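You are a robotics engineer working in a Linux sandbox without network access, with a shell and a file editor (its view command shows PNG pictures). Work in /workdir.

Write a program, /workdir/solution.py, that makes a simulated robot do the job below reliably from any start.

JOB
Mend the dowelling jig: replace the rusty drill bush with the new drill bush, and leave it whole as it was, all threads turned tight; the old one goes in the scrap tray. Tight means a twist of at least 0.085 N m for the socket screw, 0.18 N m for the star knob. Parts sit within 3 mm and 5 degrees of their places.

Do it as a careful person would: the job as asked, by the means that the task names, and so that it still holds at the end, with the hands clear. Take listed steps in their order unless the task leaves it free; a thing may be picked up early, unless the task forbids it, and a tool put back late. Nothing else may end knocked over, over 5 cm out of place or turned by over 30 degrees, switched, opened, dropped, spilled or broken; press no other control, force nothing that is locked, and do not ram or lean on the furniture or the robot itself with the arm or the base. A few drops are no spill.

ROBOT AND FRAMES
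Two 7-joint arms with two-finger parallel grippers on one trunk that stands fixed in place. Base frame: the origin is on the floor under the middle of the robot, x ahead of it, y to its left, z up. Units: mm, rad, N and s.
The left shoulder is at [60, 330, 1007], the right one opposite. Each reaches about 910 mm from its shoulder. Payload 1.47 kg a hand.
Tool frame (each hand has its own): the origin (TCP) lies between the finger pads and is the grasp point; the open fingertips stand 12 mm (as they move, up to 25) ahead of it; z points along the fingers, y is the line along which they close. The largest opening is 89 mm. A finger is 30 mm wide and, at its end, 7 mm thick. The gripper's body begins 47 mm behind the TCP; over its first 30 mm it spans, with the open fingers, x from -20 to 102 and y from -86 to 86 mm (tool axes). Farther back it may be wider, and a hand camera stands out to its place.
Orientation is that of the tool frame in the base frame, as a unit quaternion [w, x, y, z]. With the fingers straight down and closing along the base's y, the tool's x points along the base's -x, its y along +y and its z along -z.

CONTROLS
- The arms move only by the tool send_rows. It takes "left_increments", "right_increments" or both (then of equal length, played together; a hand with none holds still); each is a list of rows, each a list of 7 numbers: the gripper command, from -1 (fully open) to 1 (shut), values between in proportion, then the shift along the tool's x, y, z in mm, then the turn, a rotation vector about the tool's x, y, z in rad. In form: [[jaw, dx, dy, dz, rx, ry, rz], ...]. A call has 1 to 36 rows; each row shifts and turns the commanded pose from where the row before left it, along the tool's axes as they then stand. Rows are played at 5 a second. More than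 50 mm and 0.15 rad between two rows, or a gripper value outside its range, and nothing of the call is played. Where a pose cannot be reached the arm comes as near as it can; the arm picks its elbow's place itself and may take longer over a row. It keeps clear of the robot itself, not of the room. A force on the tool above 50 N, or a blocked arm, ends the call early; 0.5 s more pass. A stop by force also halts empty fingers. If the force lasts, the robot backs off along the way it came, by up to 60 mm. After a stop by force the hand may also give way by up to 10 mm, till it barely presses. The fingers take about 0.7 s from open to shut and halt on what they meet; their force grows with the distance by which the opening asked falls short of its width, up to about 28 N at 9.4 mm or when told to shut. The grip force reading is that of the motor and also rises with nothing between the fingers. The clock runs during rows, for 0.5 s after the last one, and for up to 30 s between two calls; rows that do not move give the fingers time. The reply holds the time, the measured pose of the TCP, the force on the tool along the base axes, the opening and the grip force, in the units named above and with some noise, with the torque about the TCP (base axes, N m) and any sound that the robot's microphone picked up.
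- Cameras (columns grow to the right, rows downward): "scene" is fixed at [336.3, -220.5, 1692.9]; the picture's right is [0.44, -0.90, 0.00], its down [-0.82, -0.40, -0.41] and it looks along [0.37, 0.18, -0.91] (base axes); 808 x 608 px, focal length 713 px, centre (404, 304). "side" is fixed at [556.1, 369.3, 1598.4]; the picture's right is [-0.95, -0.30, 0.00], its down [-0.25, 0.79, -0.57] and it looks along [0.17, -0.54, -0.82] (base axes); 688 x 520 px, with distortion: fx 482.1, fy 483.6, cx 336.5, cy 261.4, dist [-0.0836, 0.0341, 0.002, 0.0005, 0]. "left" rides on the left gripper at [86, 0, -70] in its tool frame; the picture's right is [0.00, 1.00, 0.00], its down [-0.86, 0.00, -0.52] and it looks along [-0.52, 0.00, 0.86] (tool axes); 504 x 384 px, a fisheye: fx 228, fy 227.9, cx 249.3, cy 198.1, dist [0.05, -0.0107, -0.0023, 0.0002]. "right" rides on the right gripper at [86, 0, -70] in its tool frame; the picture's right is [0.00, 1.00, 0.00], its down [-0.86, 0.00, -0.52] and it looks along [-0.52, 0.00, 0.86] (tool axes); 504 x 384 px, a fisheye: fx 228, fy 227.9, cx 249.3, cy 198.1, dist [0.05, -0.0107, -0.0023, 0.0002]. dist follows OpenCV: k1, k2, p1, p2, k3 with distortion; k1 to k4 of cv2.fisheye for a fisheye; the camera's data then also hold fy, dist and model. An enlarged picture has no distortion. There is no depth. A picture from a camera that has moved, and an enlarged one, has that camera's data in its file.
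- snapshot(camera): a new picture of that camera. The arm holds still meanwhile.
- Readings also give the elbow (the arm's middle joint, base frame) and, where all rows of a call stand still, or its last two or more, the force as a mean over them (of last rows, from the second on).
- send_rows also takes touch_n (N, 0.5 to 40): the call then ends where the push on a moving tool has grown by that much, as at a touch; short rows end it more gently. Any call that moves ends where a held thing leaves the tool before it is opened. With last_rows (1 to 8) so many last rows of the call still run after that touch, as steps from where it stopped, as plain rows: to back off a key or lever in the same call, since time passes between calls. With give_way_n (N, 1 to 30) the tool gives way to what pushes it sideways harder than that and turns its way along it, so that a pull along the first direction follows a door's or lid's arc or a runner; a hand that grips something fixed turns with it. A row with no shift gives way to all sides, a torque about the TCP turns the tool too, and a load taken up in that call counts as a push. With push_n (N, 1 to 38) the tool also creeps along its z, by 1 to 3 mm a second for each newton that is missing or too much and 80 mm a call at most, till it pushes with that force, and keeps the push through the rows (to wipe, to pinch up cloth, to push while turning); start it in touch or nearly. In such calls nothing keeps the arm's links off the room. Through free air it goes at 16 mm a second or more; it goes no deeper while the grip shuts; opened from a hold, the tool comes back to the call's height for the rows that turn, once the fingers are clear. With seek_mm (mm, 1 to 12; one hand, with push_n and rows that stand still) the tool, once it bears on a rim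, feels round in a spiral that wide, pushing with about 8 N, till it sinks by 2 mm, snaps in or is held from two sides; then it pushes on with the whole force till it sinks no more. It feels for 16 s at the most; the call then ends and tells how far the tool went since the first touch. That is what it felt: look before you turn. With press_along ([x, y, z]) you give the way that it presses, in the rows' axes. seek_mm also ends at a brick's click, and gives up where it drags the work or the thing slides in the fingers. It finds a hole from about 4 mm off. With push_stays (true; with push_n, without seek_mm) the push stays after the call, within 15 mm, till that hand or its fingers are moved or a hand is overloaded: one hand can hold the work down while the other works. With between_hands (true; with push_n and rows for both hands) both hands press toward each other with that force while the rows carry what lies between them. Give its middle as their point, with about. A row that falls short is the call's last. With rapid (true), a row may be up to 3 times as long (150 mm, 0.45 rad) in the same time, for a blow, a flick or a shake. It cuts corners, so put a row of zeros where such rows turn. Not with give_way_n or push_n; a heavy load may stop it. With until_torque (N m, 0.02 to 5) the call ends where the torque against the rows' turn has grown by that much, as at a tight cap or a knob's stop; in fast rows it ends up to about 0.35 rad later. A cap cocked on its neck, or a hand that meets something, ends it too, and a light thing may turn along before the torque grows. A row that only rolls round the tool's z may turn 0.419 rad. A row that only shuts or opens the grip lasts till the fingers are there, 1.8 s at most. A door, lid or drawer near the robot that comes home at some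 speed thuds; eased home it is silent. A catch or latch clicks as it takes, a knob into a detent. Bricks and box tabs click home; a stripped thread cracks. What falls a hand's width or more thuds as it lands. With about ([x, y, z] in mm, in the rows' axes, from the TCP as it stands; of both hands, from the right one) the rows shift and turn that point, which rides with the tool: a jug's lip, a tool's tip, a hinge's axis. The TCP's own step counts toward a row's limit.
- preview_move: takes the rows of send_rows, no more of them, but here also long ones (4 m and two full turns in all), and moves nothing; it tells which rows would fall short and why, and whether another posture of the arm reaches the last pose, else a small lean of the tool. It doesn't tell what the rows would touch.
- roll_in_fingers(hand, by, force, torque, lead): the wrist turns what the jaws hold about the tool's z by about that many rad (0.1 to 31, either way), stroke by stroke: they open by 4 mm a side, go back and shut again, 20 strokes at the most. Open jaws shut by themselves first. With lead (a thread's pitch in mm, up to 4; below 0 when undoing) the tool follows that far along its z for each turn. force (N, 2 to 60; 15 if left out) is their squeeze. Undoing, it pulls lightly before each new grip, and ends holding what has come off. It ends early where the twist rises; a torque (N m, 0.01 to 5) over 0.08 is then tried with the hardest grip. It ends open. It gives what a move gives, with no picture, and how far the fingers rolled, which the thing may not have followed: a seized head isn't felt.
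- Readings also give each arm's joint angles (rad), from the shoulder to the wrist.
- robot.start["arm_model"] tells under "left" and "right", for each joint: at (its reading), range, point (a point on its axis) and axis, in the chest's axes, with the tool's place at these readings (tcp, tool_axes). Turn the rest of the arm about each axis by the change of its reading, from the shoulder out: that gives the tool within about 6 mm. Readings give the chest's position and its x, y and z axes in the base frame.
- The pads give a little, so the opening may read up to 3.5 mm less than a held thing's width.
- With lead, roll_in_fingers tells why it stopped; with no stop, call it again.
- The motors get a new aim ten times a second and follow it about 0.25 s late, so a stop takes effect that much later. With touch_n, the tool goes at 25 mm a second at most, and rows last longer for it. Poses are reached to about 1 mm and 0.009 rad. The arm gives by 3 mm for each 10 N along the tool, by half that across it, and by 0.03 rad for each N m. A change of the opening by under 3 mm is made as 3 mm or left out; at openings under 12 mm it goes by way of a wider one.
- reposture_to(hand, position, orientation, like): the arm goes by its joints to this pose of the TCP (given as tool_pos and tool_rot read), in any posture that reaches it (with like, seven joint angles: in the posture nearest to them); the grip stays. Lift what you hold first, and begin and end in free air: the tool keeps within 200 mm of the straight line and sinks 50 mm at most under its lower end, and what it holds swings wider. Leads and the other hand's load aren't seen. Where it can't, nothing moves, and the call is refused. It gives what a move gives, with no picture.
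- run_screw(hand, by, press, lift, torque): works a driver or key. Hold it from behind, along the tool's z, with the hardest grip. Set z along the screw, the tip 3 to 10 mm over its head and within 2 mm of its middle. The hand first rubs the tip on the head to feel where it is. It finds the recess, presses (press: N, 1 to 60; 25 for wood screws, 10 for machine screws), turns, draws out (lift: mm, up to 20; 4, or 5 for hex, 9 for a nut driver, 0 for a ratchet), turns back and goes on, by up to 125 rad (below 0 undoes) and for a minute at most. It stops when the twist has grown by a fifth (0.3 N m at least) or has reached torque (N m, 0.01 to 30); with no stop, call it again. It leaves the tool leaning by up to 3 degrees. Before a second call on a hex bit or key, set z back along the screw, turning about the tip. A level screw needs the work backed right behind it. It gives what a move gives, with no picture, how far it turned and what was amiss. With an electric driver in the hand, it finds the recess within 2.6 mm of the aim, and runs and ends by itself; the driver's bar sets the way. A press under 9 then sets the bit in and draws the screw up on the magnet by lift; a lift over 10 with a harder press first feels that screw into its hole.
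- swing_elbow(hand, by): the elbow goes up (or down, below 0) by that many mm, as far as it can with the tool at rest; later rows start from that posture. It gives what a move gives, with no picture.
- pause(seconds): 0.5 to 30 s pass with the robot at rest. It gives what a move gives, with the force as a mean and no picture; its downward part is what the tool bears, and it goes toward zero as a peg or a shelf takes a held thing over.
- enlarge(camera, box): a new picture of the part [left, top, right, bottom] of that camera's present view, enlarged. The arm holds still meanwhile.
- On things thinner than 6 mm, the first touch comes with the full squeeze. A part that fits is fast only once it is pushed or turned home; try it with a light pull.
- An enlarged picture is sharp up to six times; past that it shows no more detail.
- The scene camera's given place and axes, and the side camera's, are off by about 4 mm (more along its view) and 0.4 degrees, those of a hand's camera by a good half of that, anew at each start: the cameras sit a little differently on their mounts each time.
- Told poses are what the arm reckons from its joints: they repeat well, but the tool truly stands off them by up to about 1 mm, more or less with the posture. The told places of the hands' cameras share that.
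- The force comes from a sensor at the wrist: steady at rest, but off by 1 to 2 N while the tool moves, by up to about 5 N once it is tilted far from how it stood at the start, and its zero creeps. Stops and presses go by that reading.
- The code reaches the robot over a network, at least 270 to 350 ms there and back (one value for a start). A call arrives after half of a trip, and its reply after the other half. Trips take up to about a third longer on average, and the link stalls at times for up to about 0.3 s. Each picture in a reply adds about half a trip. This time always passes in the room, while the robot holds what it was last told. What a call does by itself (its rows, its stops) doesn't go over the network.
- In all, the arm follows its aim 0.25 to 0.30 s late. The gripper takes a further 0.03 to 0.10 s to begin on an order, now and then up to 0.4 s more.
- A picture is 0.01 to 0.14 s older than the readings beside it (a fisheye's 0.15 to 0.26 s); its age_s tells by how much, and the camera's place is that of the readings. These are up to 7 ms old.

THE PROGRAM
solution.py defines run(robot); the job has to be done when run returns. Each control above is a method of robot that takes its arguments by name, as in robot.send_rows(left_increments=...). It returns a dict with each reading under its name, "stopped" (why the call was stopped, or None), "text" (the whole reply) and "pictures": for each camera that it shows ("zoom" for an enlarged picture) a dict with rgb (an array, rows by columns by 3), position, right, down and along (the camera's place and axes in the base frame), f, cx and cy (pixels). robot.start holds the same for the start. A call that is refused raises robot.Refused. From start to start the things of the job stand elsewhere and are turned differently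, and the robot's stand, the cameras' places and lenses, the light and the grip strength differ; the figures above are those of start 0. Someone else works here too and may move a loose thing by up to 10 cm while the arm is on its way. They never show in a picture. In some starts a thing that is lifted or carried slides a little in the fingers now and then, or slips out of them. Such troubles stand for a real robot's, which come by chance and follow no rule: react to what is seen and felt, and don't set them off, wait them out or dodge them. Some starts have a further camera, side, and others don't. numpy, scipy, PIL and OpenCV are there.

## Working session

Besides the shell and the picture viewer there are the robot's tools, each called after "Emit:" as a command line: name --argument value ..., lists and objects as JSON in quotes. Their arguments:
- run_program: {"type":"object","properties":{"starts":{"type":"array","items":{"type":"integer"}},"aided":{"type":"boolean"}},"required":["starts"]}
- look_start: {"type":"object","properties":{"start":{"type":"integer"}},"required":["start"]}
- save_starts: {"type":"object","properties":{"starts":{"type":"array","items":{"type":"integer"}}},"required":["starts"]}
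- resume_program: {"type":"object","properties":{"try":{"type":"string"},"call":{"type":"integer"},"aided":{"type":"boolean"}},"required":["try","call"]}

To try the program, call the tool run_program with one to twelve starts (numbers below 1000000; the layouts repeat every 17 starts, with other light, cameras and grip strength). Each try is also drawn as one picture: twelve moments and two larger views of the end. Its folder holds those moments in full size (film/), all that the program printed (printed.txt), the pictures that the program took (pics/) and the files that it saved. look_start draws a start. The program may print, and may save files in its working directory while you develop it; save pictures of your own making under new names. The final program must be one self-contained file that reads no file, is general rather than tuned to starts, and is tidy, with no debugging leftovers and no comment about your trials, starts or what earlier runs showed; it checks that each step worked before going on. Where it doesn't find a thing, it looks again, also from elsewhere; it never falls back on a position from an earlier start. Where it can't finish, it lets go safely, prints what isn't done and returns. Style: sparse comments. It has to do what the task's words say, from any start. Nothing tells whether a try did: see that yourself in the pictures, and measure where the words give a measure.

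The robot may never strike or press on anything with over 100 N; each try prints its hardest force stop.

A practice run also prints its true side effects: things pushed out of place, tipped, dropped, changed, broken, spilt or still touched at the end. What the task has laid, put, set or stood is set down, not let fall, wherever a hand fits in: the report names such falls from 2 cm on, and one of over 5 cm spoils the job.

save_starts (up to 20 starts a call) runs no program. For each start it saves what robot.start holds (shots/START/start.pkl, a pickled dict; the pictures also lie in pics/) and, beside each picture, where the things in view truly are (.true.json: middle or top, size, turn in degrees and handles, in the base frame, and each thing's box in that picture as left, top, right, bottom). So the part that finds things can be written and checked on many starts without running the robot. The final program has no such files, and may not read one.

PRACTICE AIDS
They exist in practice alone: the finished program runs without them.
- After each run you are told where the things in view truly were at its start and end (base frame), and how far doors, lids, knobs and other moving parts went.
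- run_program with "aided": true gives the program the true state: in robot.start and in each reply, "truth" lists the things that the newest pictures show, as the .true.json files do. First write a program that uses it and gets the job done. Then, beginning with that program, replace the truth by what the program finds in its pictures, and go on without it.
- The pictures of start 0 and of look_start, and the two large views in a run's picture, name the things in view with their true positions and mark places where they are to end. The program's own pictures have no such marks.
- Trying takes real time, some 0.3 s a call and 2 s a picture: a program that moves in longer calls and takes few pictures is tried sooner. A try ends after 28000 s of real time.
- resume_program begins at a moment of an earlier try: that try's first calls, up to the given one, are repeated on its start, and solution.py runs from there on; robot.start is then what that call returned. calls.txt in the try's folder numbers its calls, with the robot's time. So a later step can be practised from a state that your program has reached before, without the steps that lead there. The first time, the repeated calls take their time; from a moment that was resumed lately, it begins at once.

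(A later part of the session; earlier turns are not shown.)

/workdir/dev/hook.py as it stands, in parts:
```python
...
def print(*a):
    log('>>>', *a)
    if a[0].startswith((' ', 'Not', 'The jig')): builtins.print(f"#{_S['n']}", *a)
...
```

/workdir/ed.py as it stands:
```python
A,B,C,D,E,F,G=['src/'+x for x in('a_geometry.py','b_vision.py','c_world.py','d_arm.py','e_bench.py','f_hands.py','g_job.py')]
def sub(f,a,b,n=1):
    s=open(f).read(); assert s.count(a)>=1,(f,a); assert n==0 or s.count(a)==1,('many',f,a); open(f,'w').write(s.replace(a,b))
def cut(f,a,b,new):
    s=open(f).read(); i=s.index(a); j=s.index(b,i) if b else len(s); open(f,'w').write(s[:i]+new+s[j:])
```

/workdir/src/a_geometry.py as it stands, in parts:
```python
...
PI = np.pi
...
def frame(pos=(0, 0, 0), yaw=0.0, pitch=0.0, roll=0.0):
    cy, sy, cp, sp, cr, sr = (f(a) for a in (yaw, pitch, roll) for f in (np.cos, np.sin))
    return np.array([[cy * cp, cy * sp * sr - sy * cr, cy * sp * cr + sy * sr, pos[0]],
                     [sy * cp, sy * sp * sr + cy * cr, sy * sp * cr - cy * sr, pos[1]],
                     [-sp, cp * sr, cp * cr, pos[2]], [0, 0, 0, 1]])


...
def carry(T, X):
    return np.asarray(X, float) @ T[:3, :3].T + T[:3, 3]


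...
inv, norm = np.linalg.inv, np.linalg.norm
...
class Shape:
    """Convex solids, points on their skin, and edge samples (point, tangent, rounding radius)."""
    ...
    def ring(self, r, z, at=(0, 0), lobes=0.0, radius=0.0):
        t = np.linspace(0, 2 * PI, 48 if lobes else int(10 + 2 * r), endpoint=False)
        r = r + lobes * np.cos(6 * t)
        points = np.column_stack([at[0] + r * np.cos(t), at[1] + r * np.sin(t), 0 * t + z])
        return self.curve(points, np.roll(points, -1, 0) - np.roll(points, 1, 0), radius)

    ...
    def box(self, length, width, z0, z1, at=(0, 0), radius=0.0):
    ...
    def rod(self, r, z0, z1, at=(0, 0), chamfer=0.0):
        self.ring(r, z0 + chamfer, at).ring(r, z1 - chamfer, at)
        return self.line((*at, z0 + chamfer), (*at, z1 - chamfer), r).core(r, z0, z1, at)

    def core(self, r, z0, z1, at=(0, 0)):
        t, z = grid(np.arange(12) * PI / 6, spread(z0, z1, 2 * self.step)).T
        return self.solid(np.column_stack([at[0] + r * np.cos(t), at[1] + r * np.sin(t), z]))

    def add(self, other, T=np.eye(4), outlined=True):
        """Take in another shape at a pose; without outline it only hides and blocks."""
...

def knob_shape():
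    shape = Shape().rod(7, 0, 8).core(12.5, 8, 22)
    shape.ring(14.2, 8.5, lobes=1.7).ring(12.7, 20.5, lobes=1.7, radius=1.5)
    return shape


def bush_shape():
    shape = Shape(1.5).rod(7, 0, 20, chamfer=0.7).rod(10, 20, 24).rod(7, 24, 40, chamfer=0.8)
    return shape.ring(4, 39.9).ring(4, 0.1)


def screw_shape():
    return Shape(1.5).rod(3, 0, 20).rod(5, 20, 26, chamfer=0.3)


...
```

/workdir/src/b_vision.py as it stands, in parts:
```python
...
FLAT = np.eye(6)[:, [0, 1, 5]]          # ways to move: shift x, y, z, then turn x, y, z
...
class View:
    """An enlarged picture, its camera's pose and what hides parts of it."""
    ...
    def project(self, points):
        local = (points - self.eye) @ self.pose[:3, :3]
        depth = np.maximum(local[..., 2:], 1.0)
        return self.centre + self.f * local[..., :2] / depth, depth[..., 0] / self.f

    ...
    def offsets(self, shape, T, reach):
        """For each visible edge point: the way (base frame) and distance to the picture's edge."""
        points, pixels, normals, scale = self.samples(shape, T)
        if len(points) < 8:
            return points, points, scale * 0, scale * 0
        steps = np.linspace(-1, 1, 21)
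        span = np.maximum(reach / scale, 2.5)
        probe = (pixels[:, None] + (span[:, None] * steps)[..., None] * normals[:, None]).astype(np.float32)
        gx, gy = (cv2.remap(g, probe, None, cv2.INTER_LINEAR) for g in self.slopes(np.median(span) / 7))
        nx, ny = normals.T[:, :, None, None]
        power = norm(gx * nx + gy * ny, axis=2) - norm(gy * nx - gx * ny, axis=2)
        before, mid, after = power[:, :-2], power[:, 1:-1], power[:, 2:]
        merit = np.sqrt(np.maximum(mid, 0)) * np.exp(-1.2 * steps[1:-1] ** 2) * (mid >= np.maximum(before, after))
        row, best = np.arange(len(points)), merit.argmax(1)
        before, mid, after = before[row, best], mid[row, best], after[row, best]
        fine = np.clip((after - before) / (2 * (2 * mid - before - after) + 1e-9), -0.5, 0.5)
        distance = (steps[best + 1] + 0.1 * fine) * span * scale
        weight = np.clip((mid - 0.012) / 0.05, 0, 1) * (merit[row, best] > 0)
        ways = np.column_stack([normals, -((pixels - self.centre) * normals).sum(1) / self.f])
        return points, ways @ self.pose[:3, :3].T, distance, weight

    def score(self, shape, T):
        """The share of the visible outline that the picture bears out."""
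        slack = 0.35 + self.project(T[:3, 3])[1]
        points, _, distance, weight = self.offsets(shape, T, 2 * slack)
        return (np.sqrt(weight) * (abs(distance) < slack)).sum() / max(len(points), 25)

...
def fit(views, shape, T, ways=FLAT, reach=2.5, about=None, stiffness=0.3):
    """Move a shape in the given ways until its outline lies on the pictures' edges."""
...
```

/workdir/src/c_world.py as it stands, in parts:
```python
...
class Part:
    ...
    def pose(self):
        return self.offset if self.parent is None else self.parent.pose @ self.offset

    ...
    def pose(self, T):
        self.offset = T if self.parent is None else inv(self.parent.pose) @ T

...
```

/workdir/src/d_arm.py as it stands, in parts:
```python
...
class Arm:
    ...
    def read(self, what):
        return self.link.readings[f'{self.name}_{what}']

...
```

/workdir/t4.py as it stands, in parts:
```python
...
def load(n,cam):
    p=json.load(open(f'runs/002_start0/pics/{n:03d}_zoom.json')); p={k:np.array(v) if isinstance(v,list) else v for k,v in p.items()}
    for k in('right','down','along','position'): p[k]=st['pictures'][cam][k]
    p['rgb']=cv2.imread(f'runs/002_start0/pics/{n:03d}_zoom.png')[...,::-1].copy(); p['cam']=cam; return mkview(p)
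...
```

Emit:
run_program --starts '[0]' --aided true

```text
start 0: the program ran to its end; ended at 8 s after 8 calls; force stops 0; side effects: none; picture: runs/015_start0/film.png
truly, at the start (base frame, mm): dowelling jig body middle [637.0, -106.0, 782.0], turned -43.0 degrees; drill bush middle [607.0, -91.0, 779.0], turned -43.0 degrees; drill bush middle [662.0, 167.0, 769.0], turned -64.0 degrees; drill bush middle [654.0, -135.0, 779.0], turned -43.0 degrees; keeper plate middle [637.0, -106.0, 792.0], turned -43.0 degrees; stop bar middle [649.0, -93.0, 801.0], turned -43.0 degrees; socket screw middle [589.0, -74.0, 786.0], turned -43.0 degrees; socket screw middle [672.0, -152.0, 786.0], turned -43.0 degrees; star knob middle [649.0, -93.0, 820.0], turned -43.0 degrees; rusty drill bush middle [630.0, -113.0, 779.0], turned -43.0 degrees; scrap tray top [790.0, -350.0, 753.0], turned -90.0 degrees; tee handle hex key middle [633.0, -349.0, 810.0], turned -90.0 degrees; jig repair job board middle [705.0, -100.0, 767.0], turned -90.0 degrees
truly, at the end (base frame, mm): dowelling jig body middle [637.0, -106.0, 782.0], turned -43.0 degrees; drill bush middle [607.0, -91.0, 779.0], turned -43.0 degrees; drill bush middle [662.0, 167.0, 769.0], turned -64.0 degrees; drill bush middle [654.0, -135.0, 779.0], turned -43.0 degrees; keeper plate middle [637.0, -106.0, 792.0], turned -43.0 degrees; stop bar middle [649.0, -93.0, 801.0], turned -43.0 degrees; socket screw middle [589.0, -74.0, 786.0], turned -43.0 degrees; socket screw middle [672.0, -152.0, 786.0], turned -43.0 degrees; star knob middle [649.0, -93.0, 820.0], turned -43.0 degrees; rusty drill bush middle [630.0, -113.0, 779.0], turned -43.0 degrees; scrap tray top [790.0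, -350.0, 753.0], turned -90.0 degrees; tee handle hex key middle [633.0, -349.0, 810.0], turned -90.0 degrees; jig repair job board middle [705.0, -100.0, 767.0], turned -90.0 degrees
about refused row 1 steps farther than a row can; nothing moved
about z refused row 1 steps farther than a row can; nothing moved
lat .3 ok 2.0 [368.2, -279.2, 1073.5] -1.422 None
lat .9 ok 3.4 [366.9, -277.1, 1073.1] -2.429 None
lat 1.9 ok 5.0 [368.1, -271.9, 1073.4] -1.67 None
rapid ok 6.5 [372.0, -265.2, 1073.4] -2.674 None
rapid+torque ok 7.9 [373.4, -258.2, 1073.4] -1.651 None
about+torque refused row 1 steps farther than a row can; nothing moved
```

```bash
cd /workdir; cat > vv.py <<'E'
import pickle,glob,sys,time
src=''.join(open(f).read() for f in sorted(glob.glob('/workdir/src/[a-g]_*.py')))
exec(compile(src,'src','exec'))
np.set_printoptions(precision=2, suppress=True, linewidth=200)
_C={}
def shot(run,i):
    if run not in _C: _C[run]=pickle.load(open(f'/workdir/runs/{run}/shots.pkl','rb'))
    p=_C[run][i]; cover=Shape(); cover.solids=p['cover']
    v=View(dict(rgb=np.ascontiguousarray(cv2.imdecode(p['png'],1)[...,::-1]),f=p['f'],cx=p['centre'][0],cy=p['centre'][1]),p['pose'],cover)
    return v,p
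def item(p,k=-1):
    name,T,edges,skin,solids=p['items'][k]; s=Shape(); s.edges,s.skin,s.solids=edges,skin,solids
    return name,T,s
class R0:
    class Refused(Exception): pass
    def __init__(s,n): s.start=pickle.load(open(f'/workdir/shots/{n}/start.pkl','rb'))
def job(n,board):
    J=Job(R0(n)); J.board.pose=frame((*board,MAT))
    for part,at in J.fittings.items(): part.pose=J.board.pose@frame(at)
    J.body.pose=J.new.pose=J.board.pose; J.body.lost=J.new.lost=True
    return J
def show(items,cols=4,w=450):
    ims=[]
    for v,shape,T,txt in items:
        im=np.ascontiguousarray(v.rgb[...,::-1]); s=w/max(im.shape[:2]); im=cv2.resize(im,None,fx=s,fy=s,interpolation=cv2.INTER_AREA if s<1 else cv2.INTER_CUBIC)
        if shape is not None:
            slack=0.35+v.project(T[:3,3])[1]
            pts,_,d,wt=v.offsets(shape,T,2*slack)
            for (u,vv),dd,ww in zip(v.project(pts)[0],d,wt):
                g=np.sqrt(ww)*(abs(dd)<slack); cv2.circle(im,(int((u+.5)*s*16),int((vv+.5)*s*16)),18,(0,int(255*g),int(255*(1-g))),-1,cv2.LINE_AA,4)
        c=np.zeros((w,w,3),np.uint8); c[:im.shape[0],:im.shape[1]]=im[:w,:w]; cv2.putText(c,txt,(4,16),0,.5,(0,0,255),1); ims.append(c)
    while len(ims)%cols: ims.append(np.zeros_like(ims[0]))
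    cv2.imwrite('/workdir/m.png',np.vstack([np.hstack(ims[i:i+cols]) for i in range(0,len(ims),cols)]))
E
cat > /tmp/t2.py <<'E'
exec(open('/workdir/vv.py').read())
out=[]
for run,i,k in [('014_start2',14,-1),('014_start2',12,0),('014_start2',16,0),('014_start0',11,-1),('014_start0',13,-1),('014_start13',9,0),('014_start2',11,0),('014_start2',8,0)]:
    v,p=shot(run,i); name,T,s=item(p,k); out.append((v,s,T,f'{name} {v.score(s,T):.2f} f{v.f:.0f} {v.project(T[:3,3])[1]:.2f}'))
show(out)
E
python3 /tmp/t2.py
```

```text
(no output)
```

View /workdir/m.png

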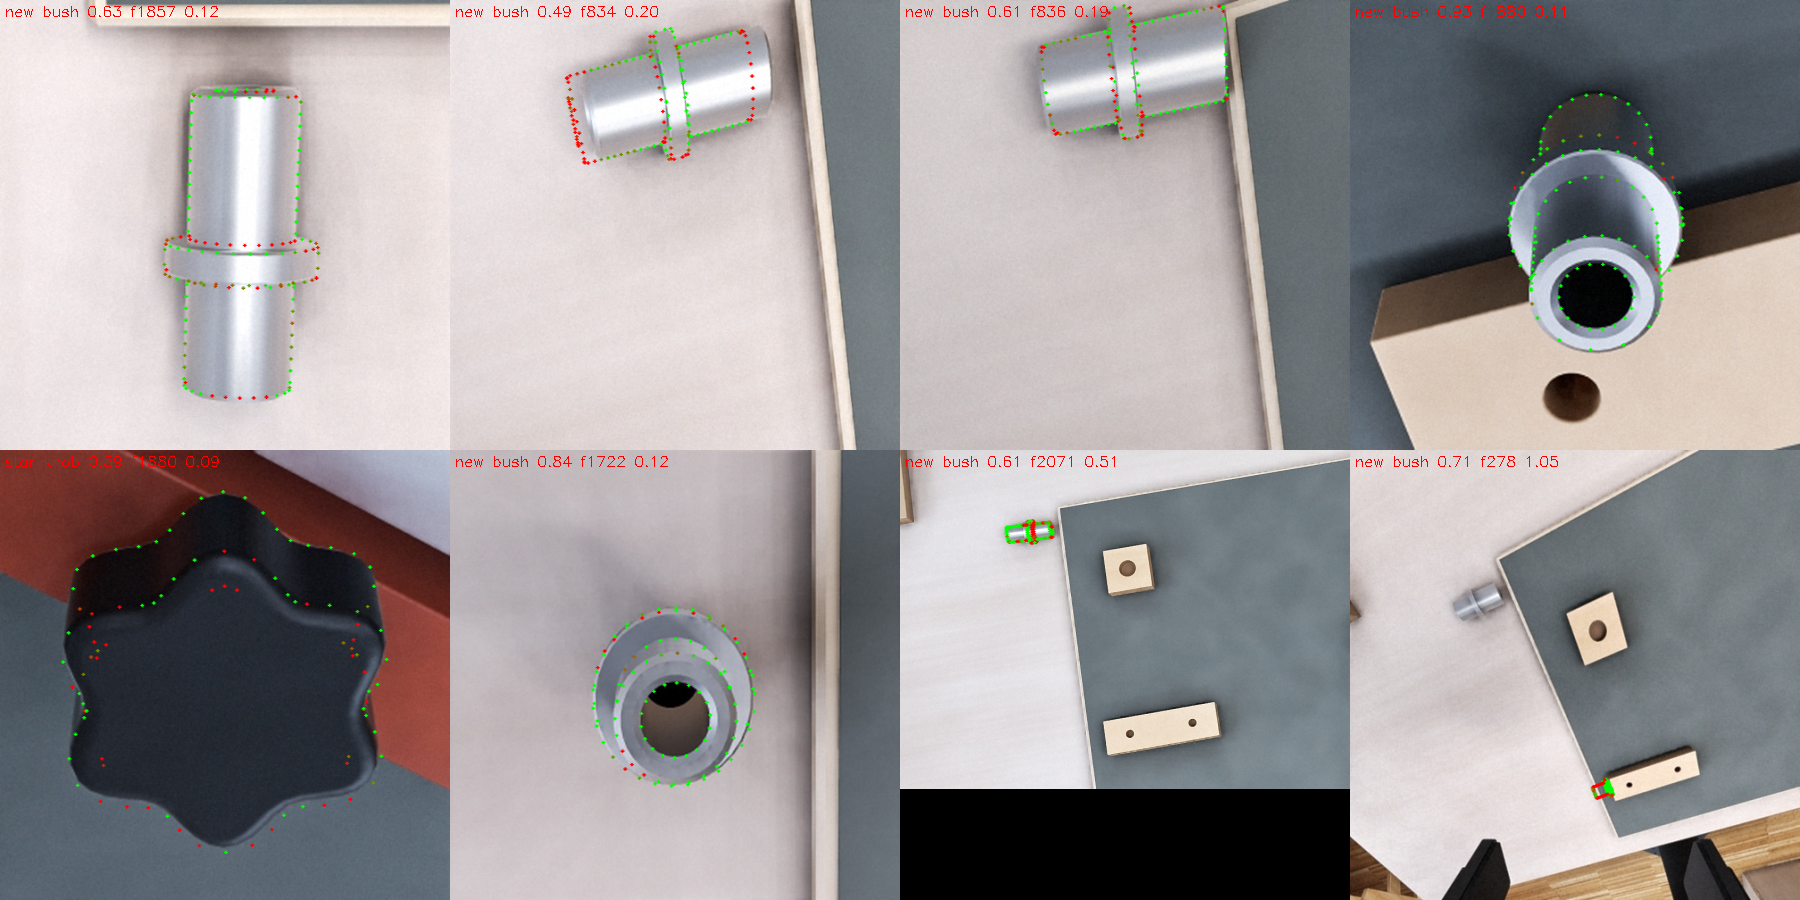

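```bash
cd /workdir; cat > /tmp/t3.py <<'E'
exec(open('/workdir/vv.py').read())
from scipy.optimize import minimize
v,p=shot('014_start0',13); name,T,s=item(p)
def mk(r0,l0,z0,r1,l1,z1):
    sh=Shape().rod(7,0,8).core(12.5,8,21)
    return sh.ring(r0,z0,lobes=l0).ring(r1,z1,lobes=l1)
def cost(x):
    sh=mk(x[0],x[1],8.5,x[2],x[3],21.3); F=T@frame((x[4],x[5],0),x[6]/15)
    _,_,d,w=v.offsets(sh,F,1.2); return (np.minimum(d**2,.5)*w+.5*(1-w)).mean()
r=minimize(cost,[14.2,1.7,13.6,1.7,0,0,0],method='Powell',options=dict(xtol=.02,ftol=1e-3)); x=r.x; print(x,r.fun)
sh=mk(x[0],x[1],8.5,x[2],x[3],21.3); F=T@frame((x[4],x[5],0),x[6]/15)
print(v.score(sh,F)); 
# where the jig puts it
v2,p2=shot('014_start0',12); _,TJ,_=item(p2); print(carry(inv(TJ),F[:3,3]))
show([(v,sh,F,'')],1,900)
E
python3 /tmp/t3.py
```

```text
[14.44  1.45 12.96  1.62  0.14  0.46 -0.02] 0.12979435581093016
0.7764447283437024
[-0.43 17.85 60.  ]
```

View /workdir/m.png

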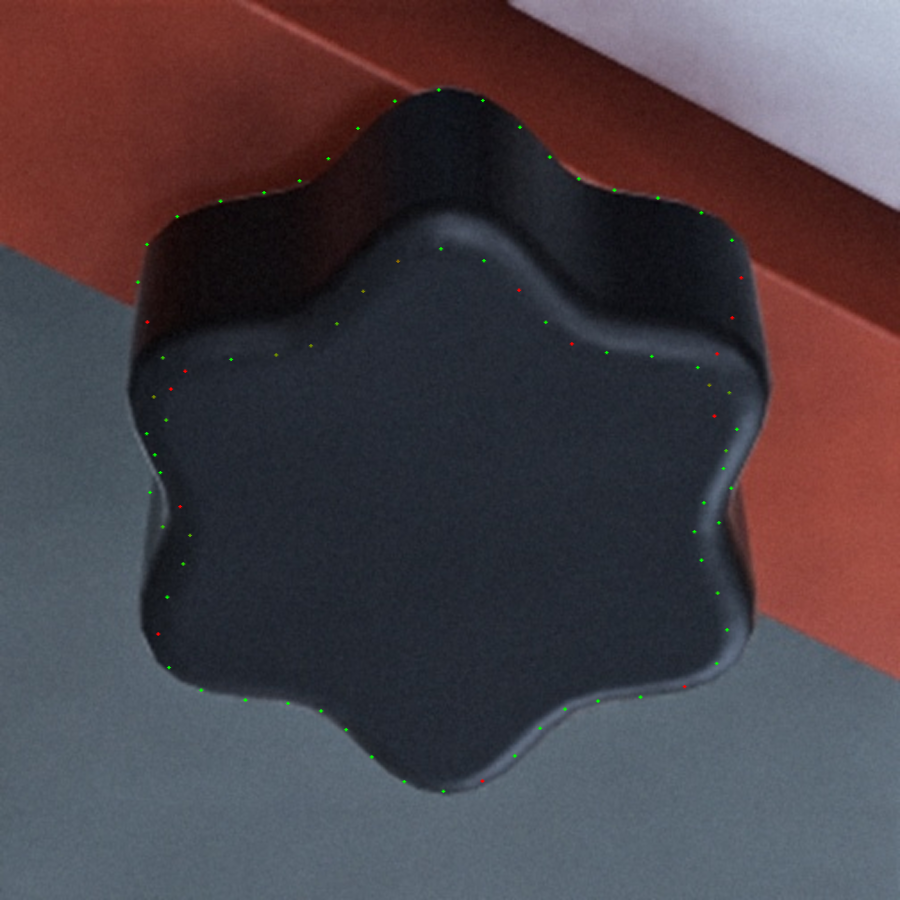

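```bash
cd /workdir; cat > /tmp/t3.py <<'E'
exec(open('/workdir/vv.py').read())
from scipy.optimize import minimize
v,p=shot('014_start0',13)
v2,p2=shot('014_start0',12); _,TJ,_=item(p2); T=TJ@frame((0,17,60))
def mk(r0,l0,z0,r1,z1,rho):
    sh=Shape().rod(7,0,8).core(r0-l0,z0,z1)
    for k in range(3): sh.add(Shape().box(2*(r0+l0)-2.5,7,z0,z1-0.6),frame(yaw=k*PI/3),False)
    return sh.ring(r0,z0,lobes=l0).ring(r1-rho,z1-rho,lobes=l0,radius=rho)
def cost(x):
    sh=mk(*x[:5],1.2); F=T@frame((x[5],x[6],0),x[7]/15)
    _,_,d,w=v.offsets(sh,F,1.5); return (np.minimum(d**2,1)*w+.3*(1-w)).mean()+.1*(x[5]**2+x[6]**2)
best=None
for z0,z1 in((8.5,22),(8,21),(7,22),(9,21)):
    r=minimize(cost,[14.2,1.6,z0,14.2,z1,0,0,0],method='Powell',options=dict(xtol=.02,ftol=1e-2)); print(r.x,r.fun)
    if best is None or r.fun<best.fun: best=r
x=best.x
sh=mk(*x[:5],1.2); F=T@frame((x[5],x[6],0),x[7]/15)
print(v.score(sh,F)); 
show([(v,sh,F,'')],1,900)
E
python3 /tmp/t3.py
```

```text
[13.78  1.72  9.2  13.54 22.02  0.02  0.05 -0.  ] 0.1182040778409625
[15.2   1.57  8.06 14.18 21.01  0.    0.    0.  ] 0.25969302216264467
[15.16 -0.05  8.19 13.89 22.   -0.29  0.16  0.22] 0.13889957905442965
[13.79  1.71  9.03 14.25 20.79 -0.06  0.02 -0.02] 0.19422979419091954
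0.8359806043609813
```

View /workdir/m.png

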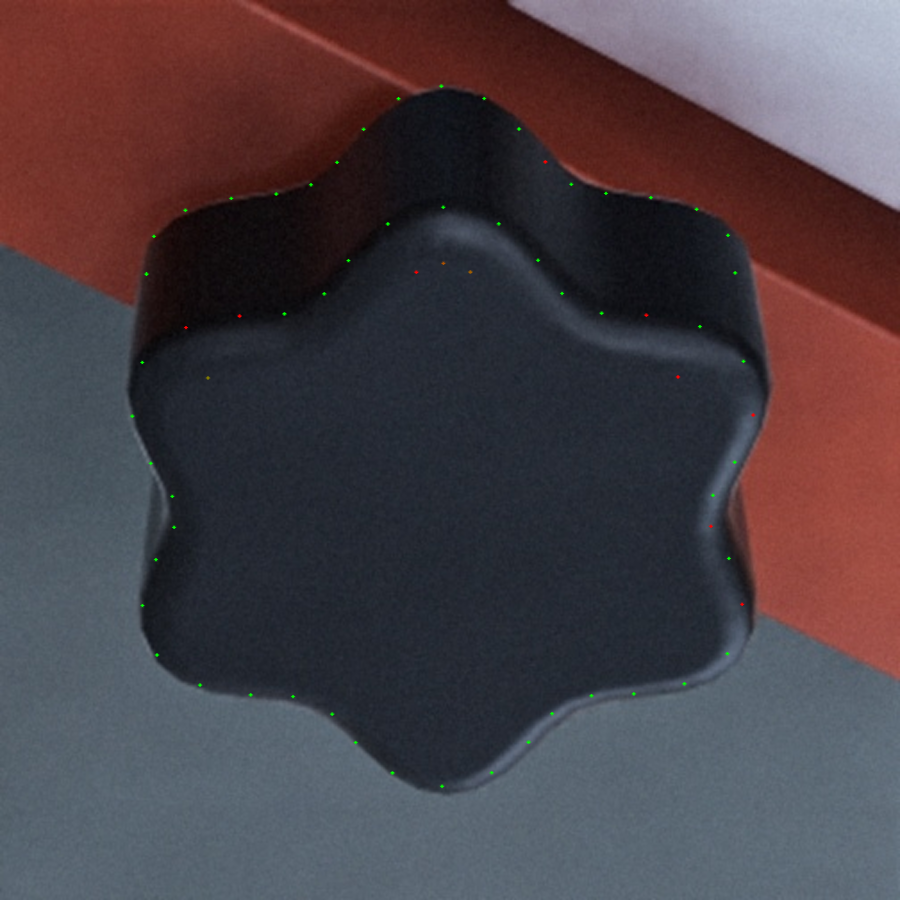

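```bash
cd /workdir; python3 - <<'E'
exec(open('ed.py').read())
cut(A,"def knob_shape","def bush_shape",'''def knob_shape():
    shape = Shape().rod(7, 0, 8).core(12.1, 8.5, 22)
    for turn in range(3):
        shape.add(Shape().box(28.5, 7, 9, 21.5), frame(yaw=turn * PI / 3), False)
    return shape.ring(13.85, 9, lobes=1.75).ring(12.5, 20.8, lobes=1.75, radius=1.2)


''')
E
cat > /tmp/t4.py <<'E'
exec(open('/workdir/vv.py').read())
base=src
for a,lo,hi in((1,.012,.05),(.5,.012,.05),(1,.006,.025),(.5,.006,.025),(.7,.005,.015)):
    s=base.replace("axis=2) - norm(gy * nx - gx * ny, axis=2)",f"axis=2) - {a} * norm(gy * nx - gx * ny, axis=2)").replace("(mid - 0.012) / 0.05",f"(mid - {lo}) / {hi}")
    exec(compile(s,'s','exec'))
    print('---',a,lo,hi)
    for run,i in [('014_start2',14),('014_start2',12),('014_start2',16),('014_start0',9),('014_start13',9),('014_start2',9),('014_start8',12),('014_start8',13),('014_start2',11),('014_start2',8)]:
        v,p=shot(run,i); o=[]
        for k in range(len(p['items'])):
            name,T,sh=item(p,k); o.append(v.score(sh,fit([v],sh,T,FLAT,1)))
        print(run,i,np.array(o))
E
python3 /tmp/t4.py
```

```text
--- 1 0.012 0.05
014_start2 14 [0.64]
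014_start2 12 [0.46 0.22 0.22 0.37 0.6  0.46 0.51 0.21 0.21]
014_start2 16 [0.63 0.28 0.28 0.53 0.55 0.62 0.48 0.22 0.22]
014_start0 9 [0.93 0.93 0.93 0.37 0.39 0.34 0.34 0.85 0.85]
014_start13 9 [0.84 0.84 0.84 0.28 0.23 0.29 0.24 0.84 0.84]
014_start2 9 [0.34 0.32 0.32 0.35 0.46 0.44 0.33 0.3  0.3 ]
014_start8 12 [0.12]
014_start8 13 [0.26]
014_start2 11 [0.61]
014_start2 8 [0.68]
--- 0.5 0.012 0.05
014_start2 14 [0.68]
014_start2 12 [0.49 0.27 0.27 0.4  0.66 0.49 0.53 0.24 0.24]
014_start2 16 [0.67 0.33 0.33 0.59 0.55 0.66 0.51 0.26 0.26]
014_start0 9 [0.94 0.94 0.94 0.39 0.47 0.45 0.4  0.85 0.85]
014_start13 9 [0.83 0.83 0.83 0.3  0.27 0.33 0.26 0.85 0.85]
014_start2 9 [0.37 0.36 0.36 0.41 0.49 0.46 0.36 0.35 0.35]
014_start8 12 [0.17]
014_start8 13 [0.32]
014_start2 11 [0.64]
014_start2 8 [0.72]
--- 1 0.006 0.025
014_start2 14 [0.77]
014_start2 12 [0.58 0.3  0.3  0.45 0.72 0.59 0.58 0.29 0.29]
014_start2 16 [0.71 0.41 0.41 0.66 0.6  0.71 0.59 0.32 0.32]
014_start0 9 [0.94 0.94 0.94 0.43 0.53 0.44 0.46 0.88 0.88]
014_start13 9 [0.89 0.89 0.89 0.33 0.31 0.4  0.34 0.89 0.89]
014_start2 9 [0.47 0.44 0.44 0.53 0.51 0.53 0.47 0.44 0.44]
014_start8 12 [0.27]
014_start8 13 [0.4]
014_start2 11 [0.66]
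014_start2 8 [0.72]
--- 0.5 0.006 0.025
014_start2 14 [0.8]
014_start2 12 [0.63 0.4  0.4  0.48 0.77 0.63 0.59 0.4  0.4 ]
014_start2 16 [0.75 0.48 0.48 0.72 0.61 0.73 0.62 0.4  0.4 ]
014_start0 9 [0.94 0.94 0.94 0.52 0.61 0.59 0.52 0.88 0.88]
014_start13 9 [0.87 0.87 0.87 0.38 0.39 0.49 0.41 0.9  0.9 ]
014_start2 9 [0.58 0.51 0.51 0.59 0.53 0.53 0.49 0.52 0.52]
014_start8 12 [0.37]
014_start8 13 [0.45]
014_start2 11 [0.73]
014_start2 8 [0.75]
--- 0.7 0.005 0.015
014_start2 14 [0.83]
014_start2 12 [0.67 0.45 0.45 0.49 0.78 0.67 0.6  0.41 0.41]
014_start2 16 [0.74 0.52 0.52 0.72 0.63 0.74 0.65 0.41 0.41]
014_start0 9 [0.94 0.94 0.94 0.56 0.63 0.59 0.55 0.88 0.88]
014_start13 9 [0.89 0.89 0.89 0.43 0.44 0.49 0.44 0.91 0.91]
014_start2 9 [0.61 0.56 0.56 0.62 0.56 0.56 0.53 0.56 0.56]
014_start8 12 [0.44]
014_start8 13 [0.59]
014_start2 11 [0.7]
014_start2 8 [0.75]
```

```bash
cd /workdir; python3 - <<'E'
exec(open('ed.py').read())
cut(A,"def bush_shape","def screw_shape",'''def bush_shape():
    shape = Shape(1.5).rod(7, 0.8, 20).rod(10, 20, 24).rod(7, 24, 39.2).core(6.2, 0, 40)
    return shape.ring(6.2, 40).ring(6.2, 0).ring(4.1, 39.9).ring(4.1, 0.1)


''')
sub(B,"(mid - 0.012) / 0.05","(mid - 0.007) / 0.028")
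E
cat > /tmp/t4.py <<'E'
exec(open('/workdir/vv.py').read())
sh=bush_shape(); out=[]
for run,i in [('014_start2',14),('014_start2',12),('014_start2',16),('014_start0',9),('014_start0',11),('014_start13',9),('014_start8',16),('014_start2',9),('014_start8',12),('014_start8',13),('014_start2',11),('014_start2',8)]:
    v,p=shot(run,i); o=[]; F=[]
    for k in range(len(p['items'])):
        name,T,_=item(p,k); F.append(fit([v],sh,T,FLAT,1)); o.append(v.score(sh,F[-1]))
    print(run,i,np.array(o)); out.append((v,sh,F[np.argmax(o)],f'{max(o):.2f}'))
show(out[:8])
E
python3 /tmp/t4.py
```

```text
014_start2 14 [0.8]
014_start2 12 [0.51 0.33 0.33 0.4  0.75 0.51 0.55 0.28 0.28]
014_start2 16 [0.8  0.34 0.34 0.64 0.58 0.78 0.55 0.31 0.31]
014_start0 9 [0.94 0.94 0.94 0.4  0.46 0.37 0.4  0.86 0.86]
014_start0 11 [0.95]
014_start13 9 [0.88 0.88 0.88 0.35 0.27 0.31 0.35 0.89 0.89]
014_start8 16 [0.66]
014_start2 9 [0.45 0.37 0.37 0.39 0.38 0.54 0.43 0.37 0.37]
014_start8 12 [0.23]
014_start8 13 [0.37]
014_start2 11 [0.63]
014_start2 8 [0.72]
```

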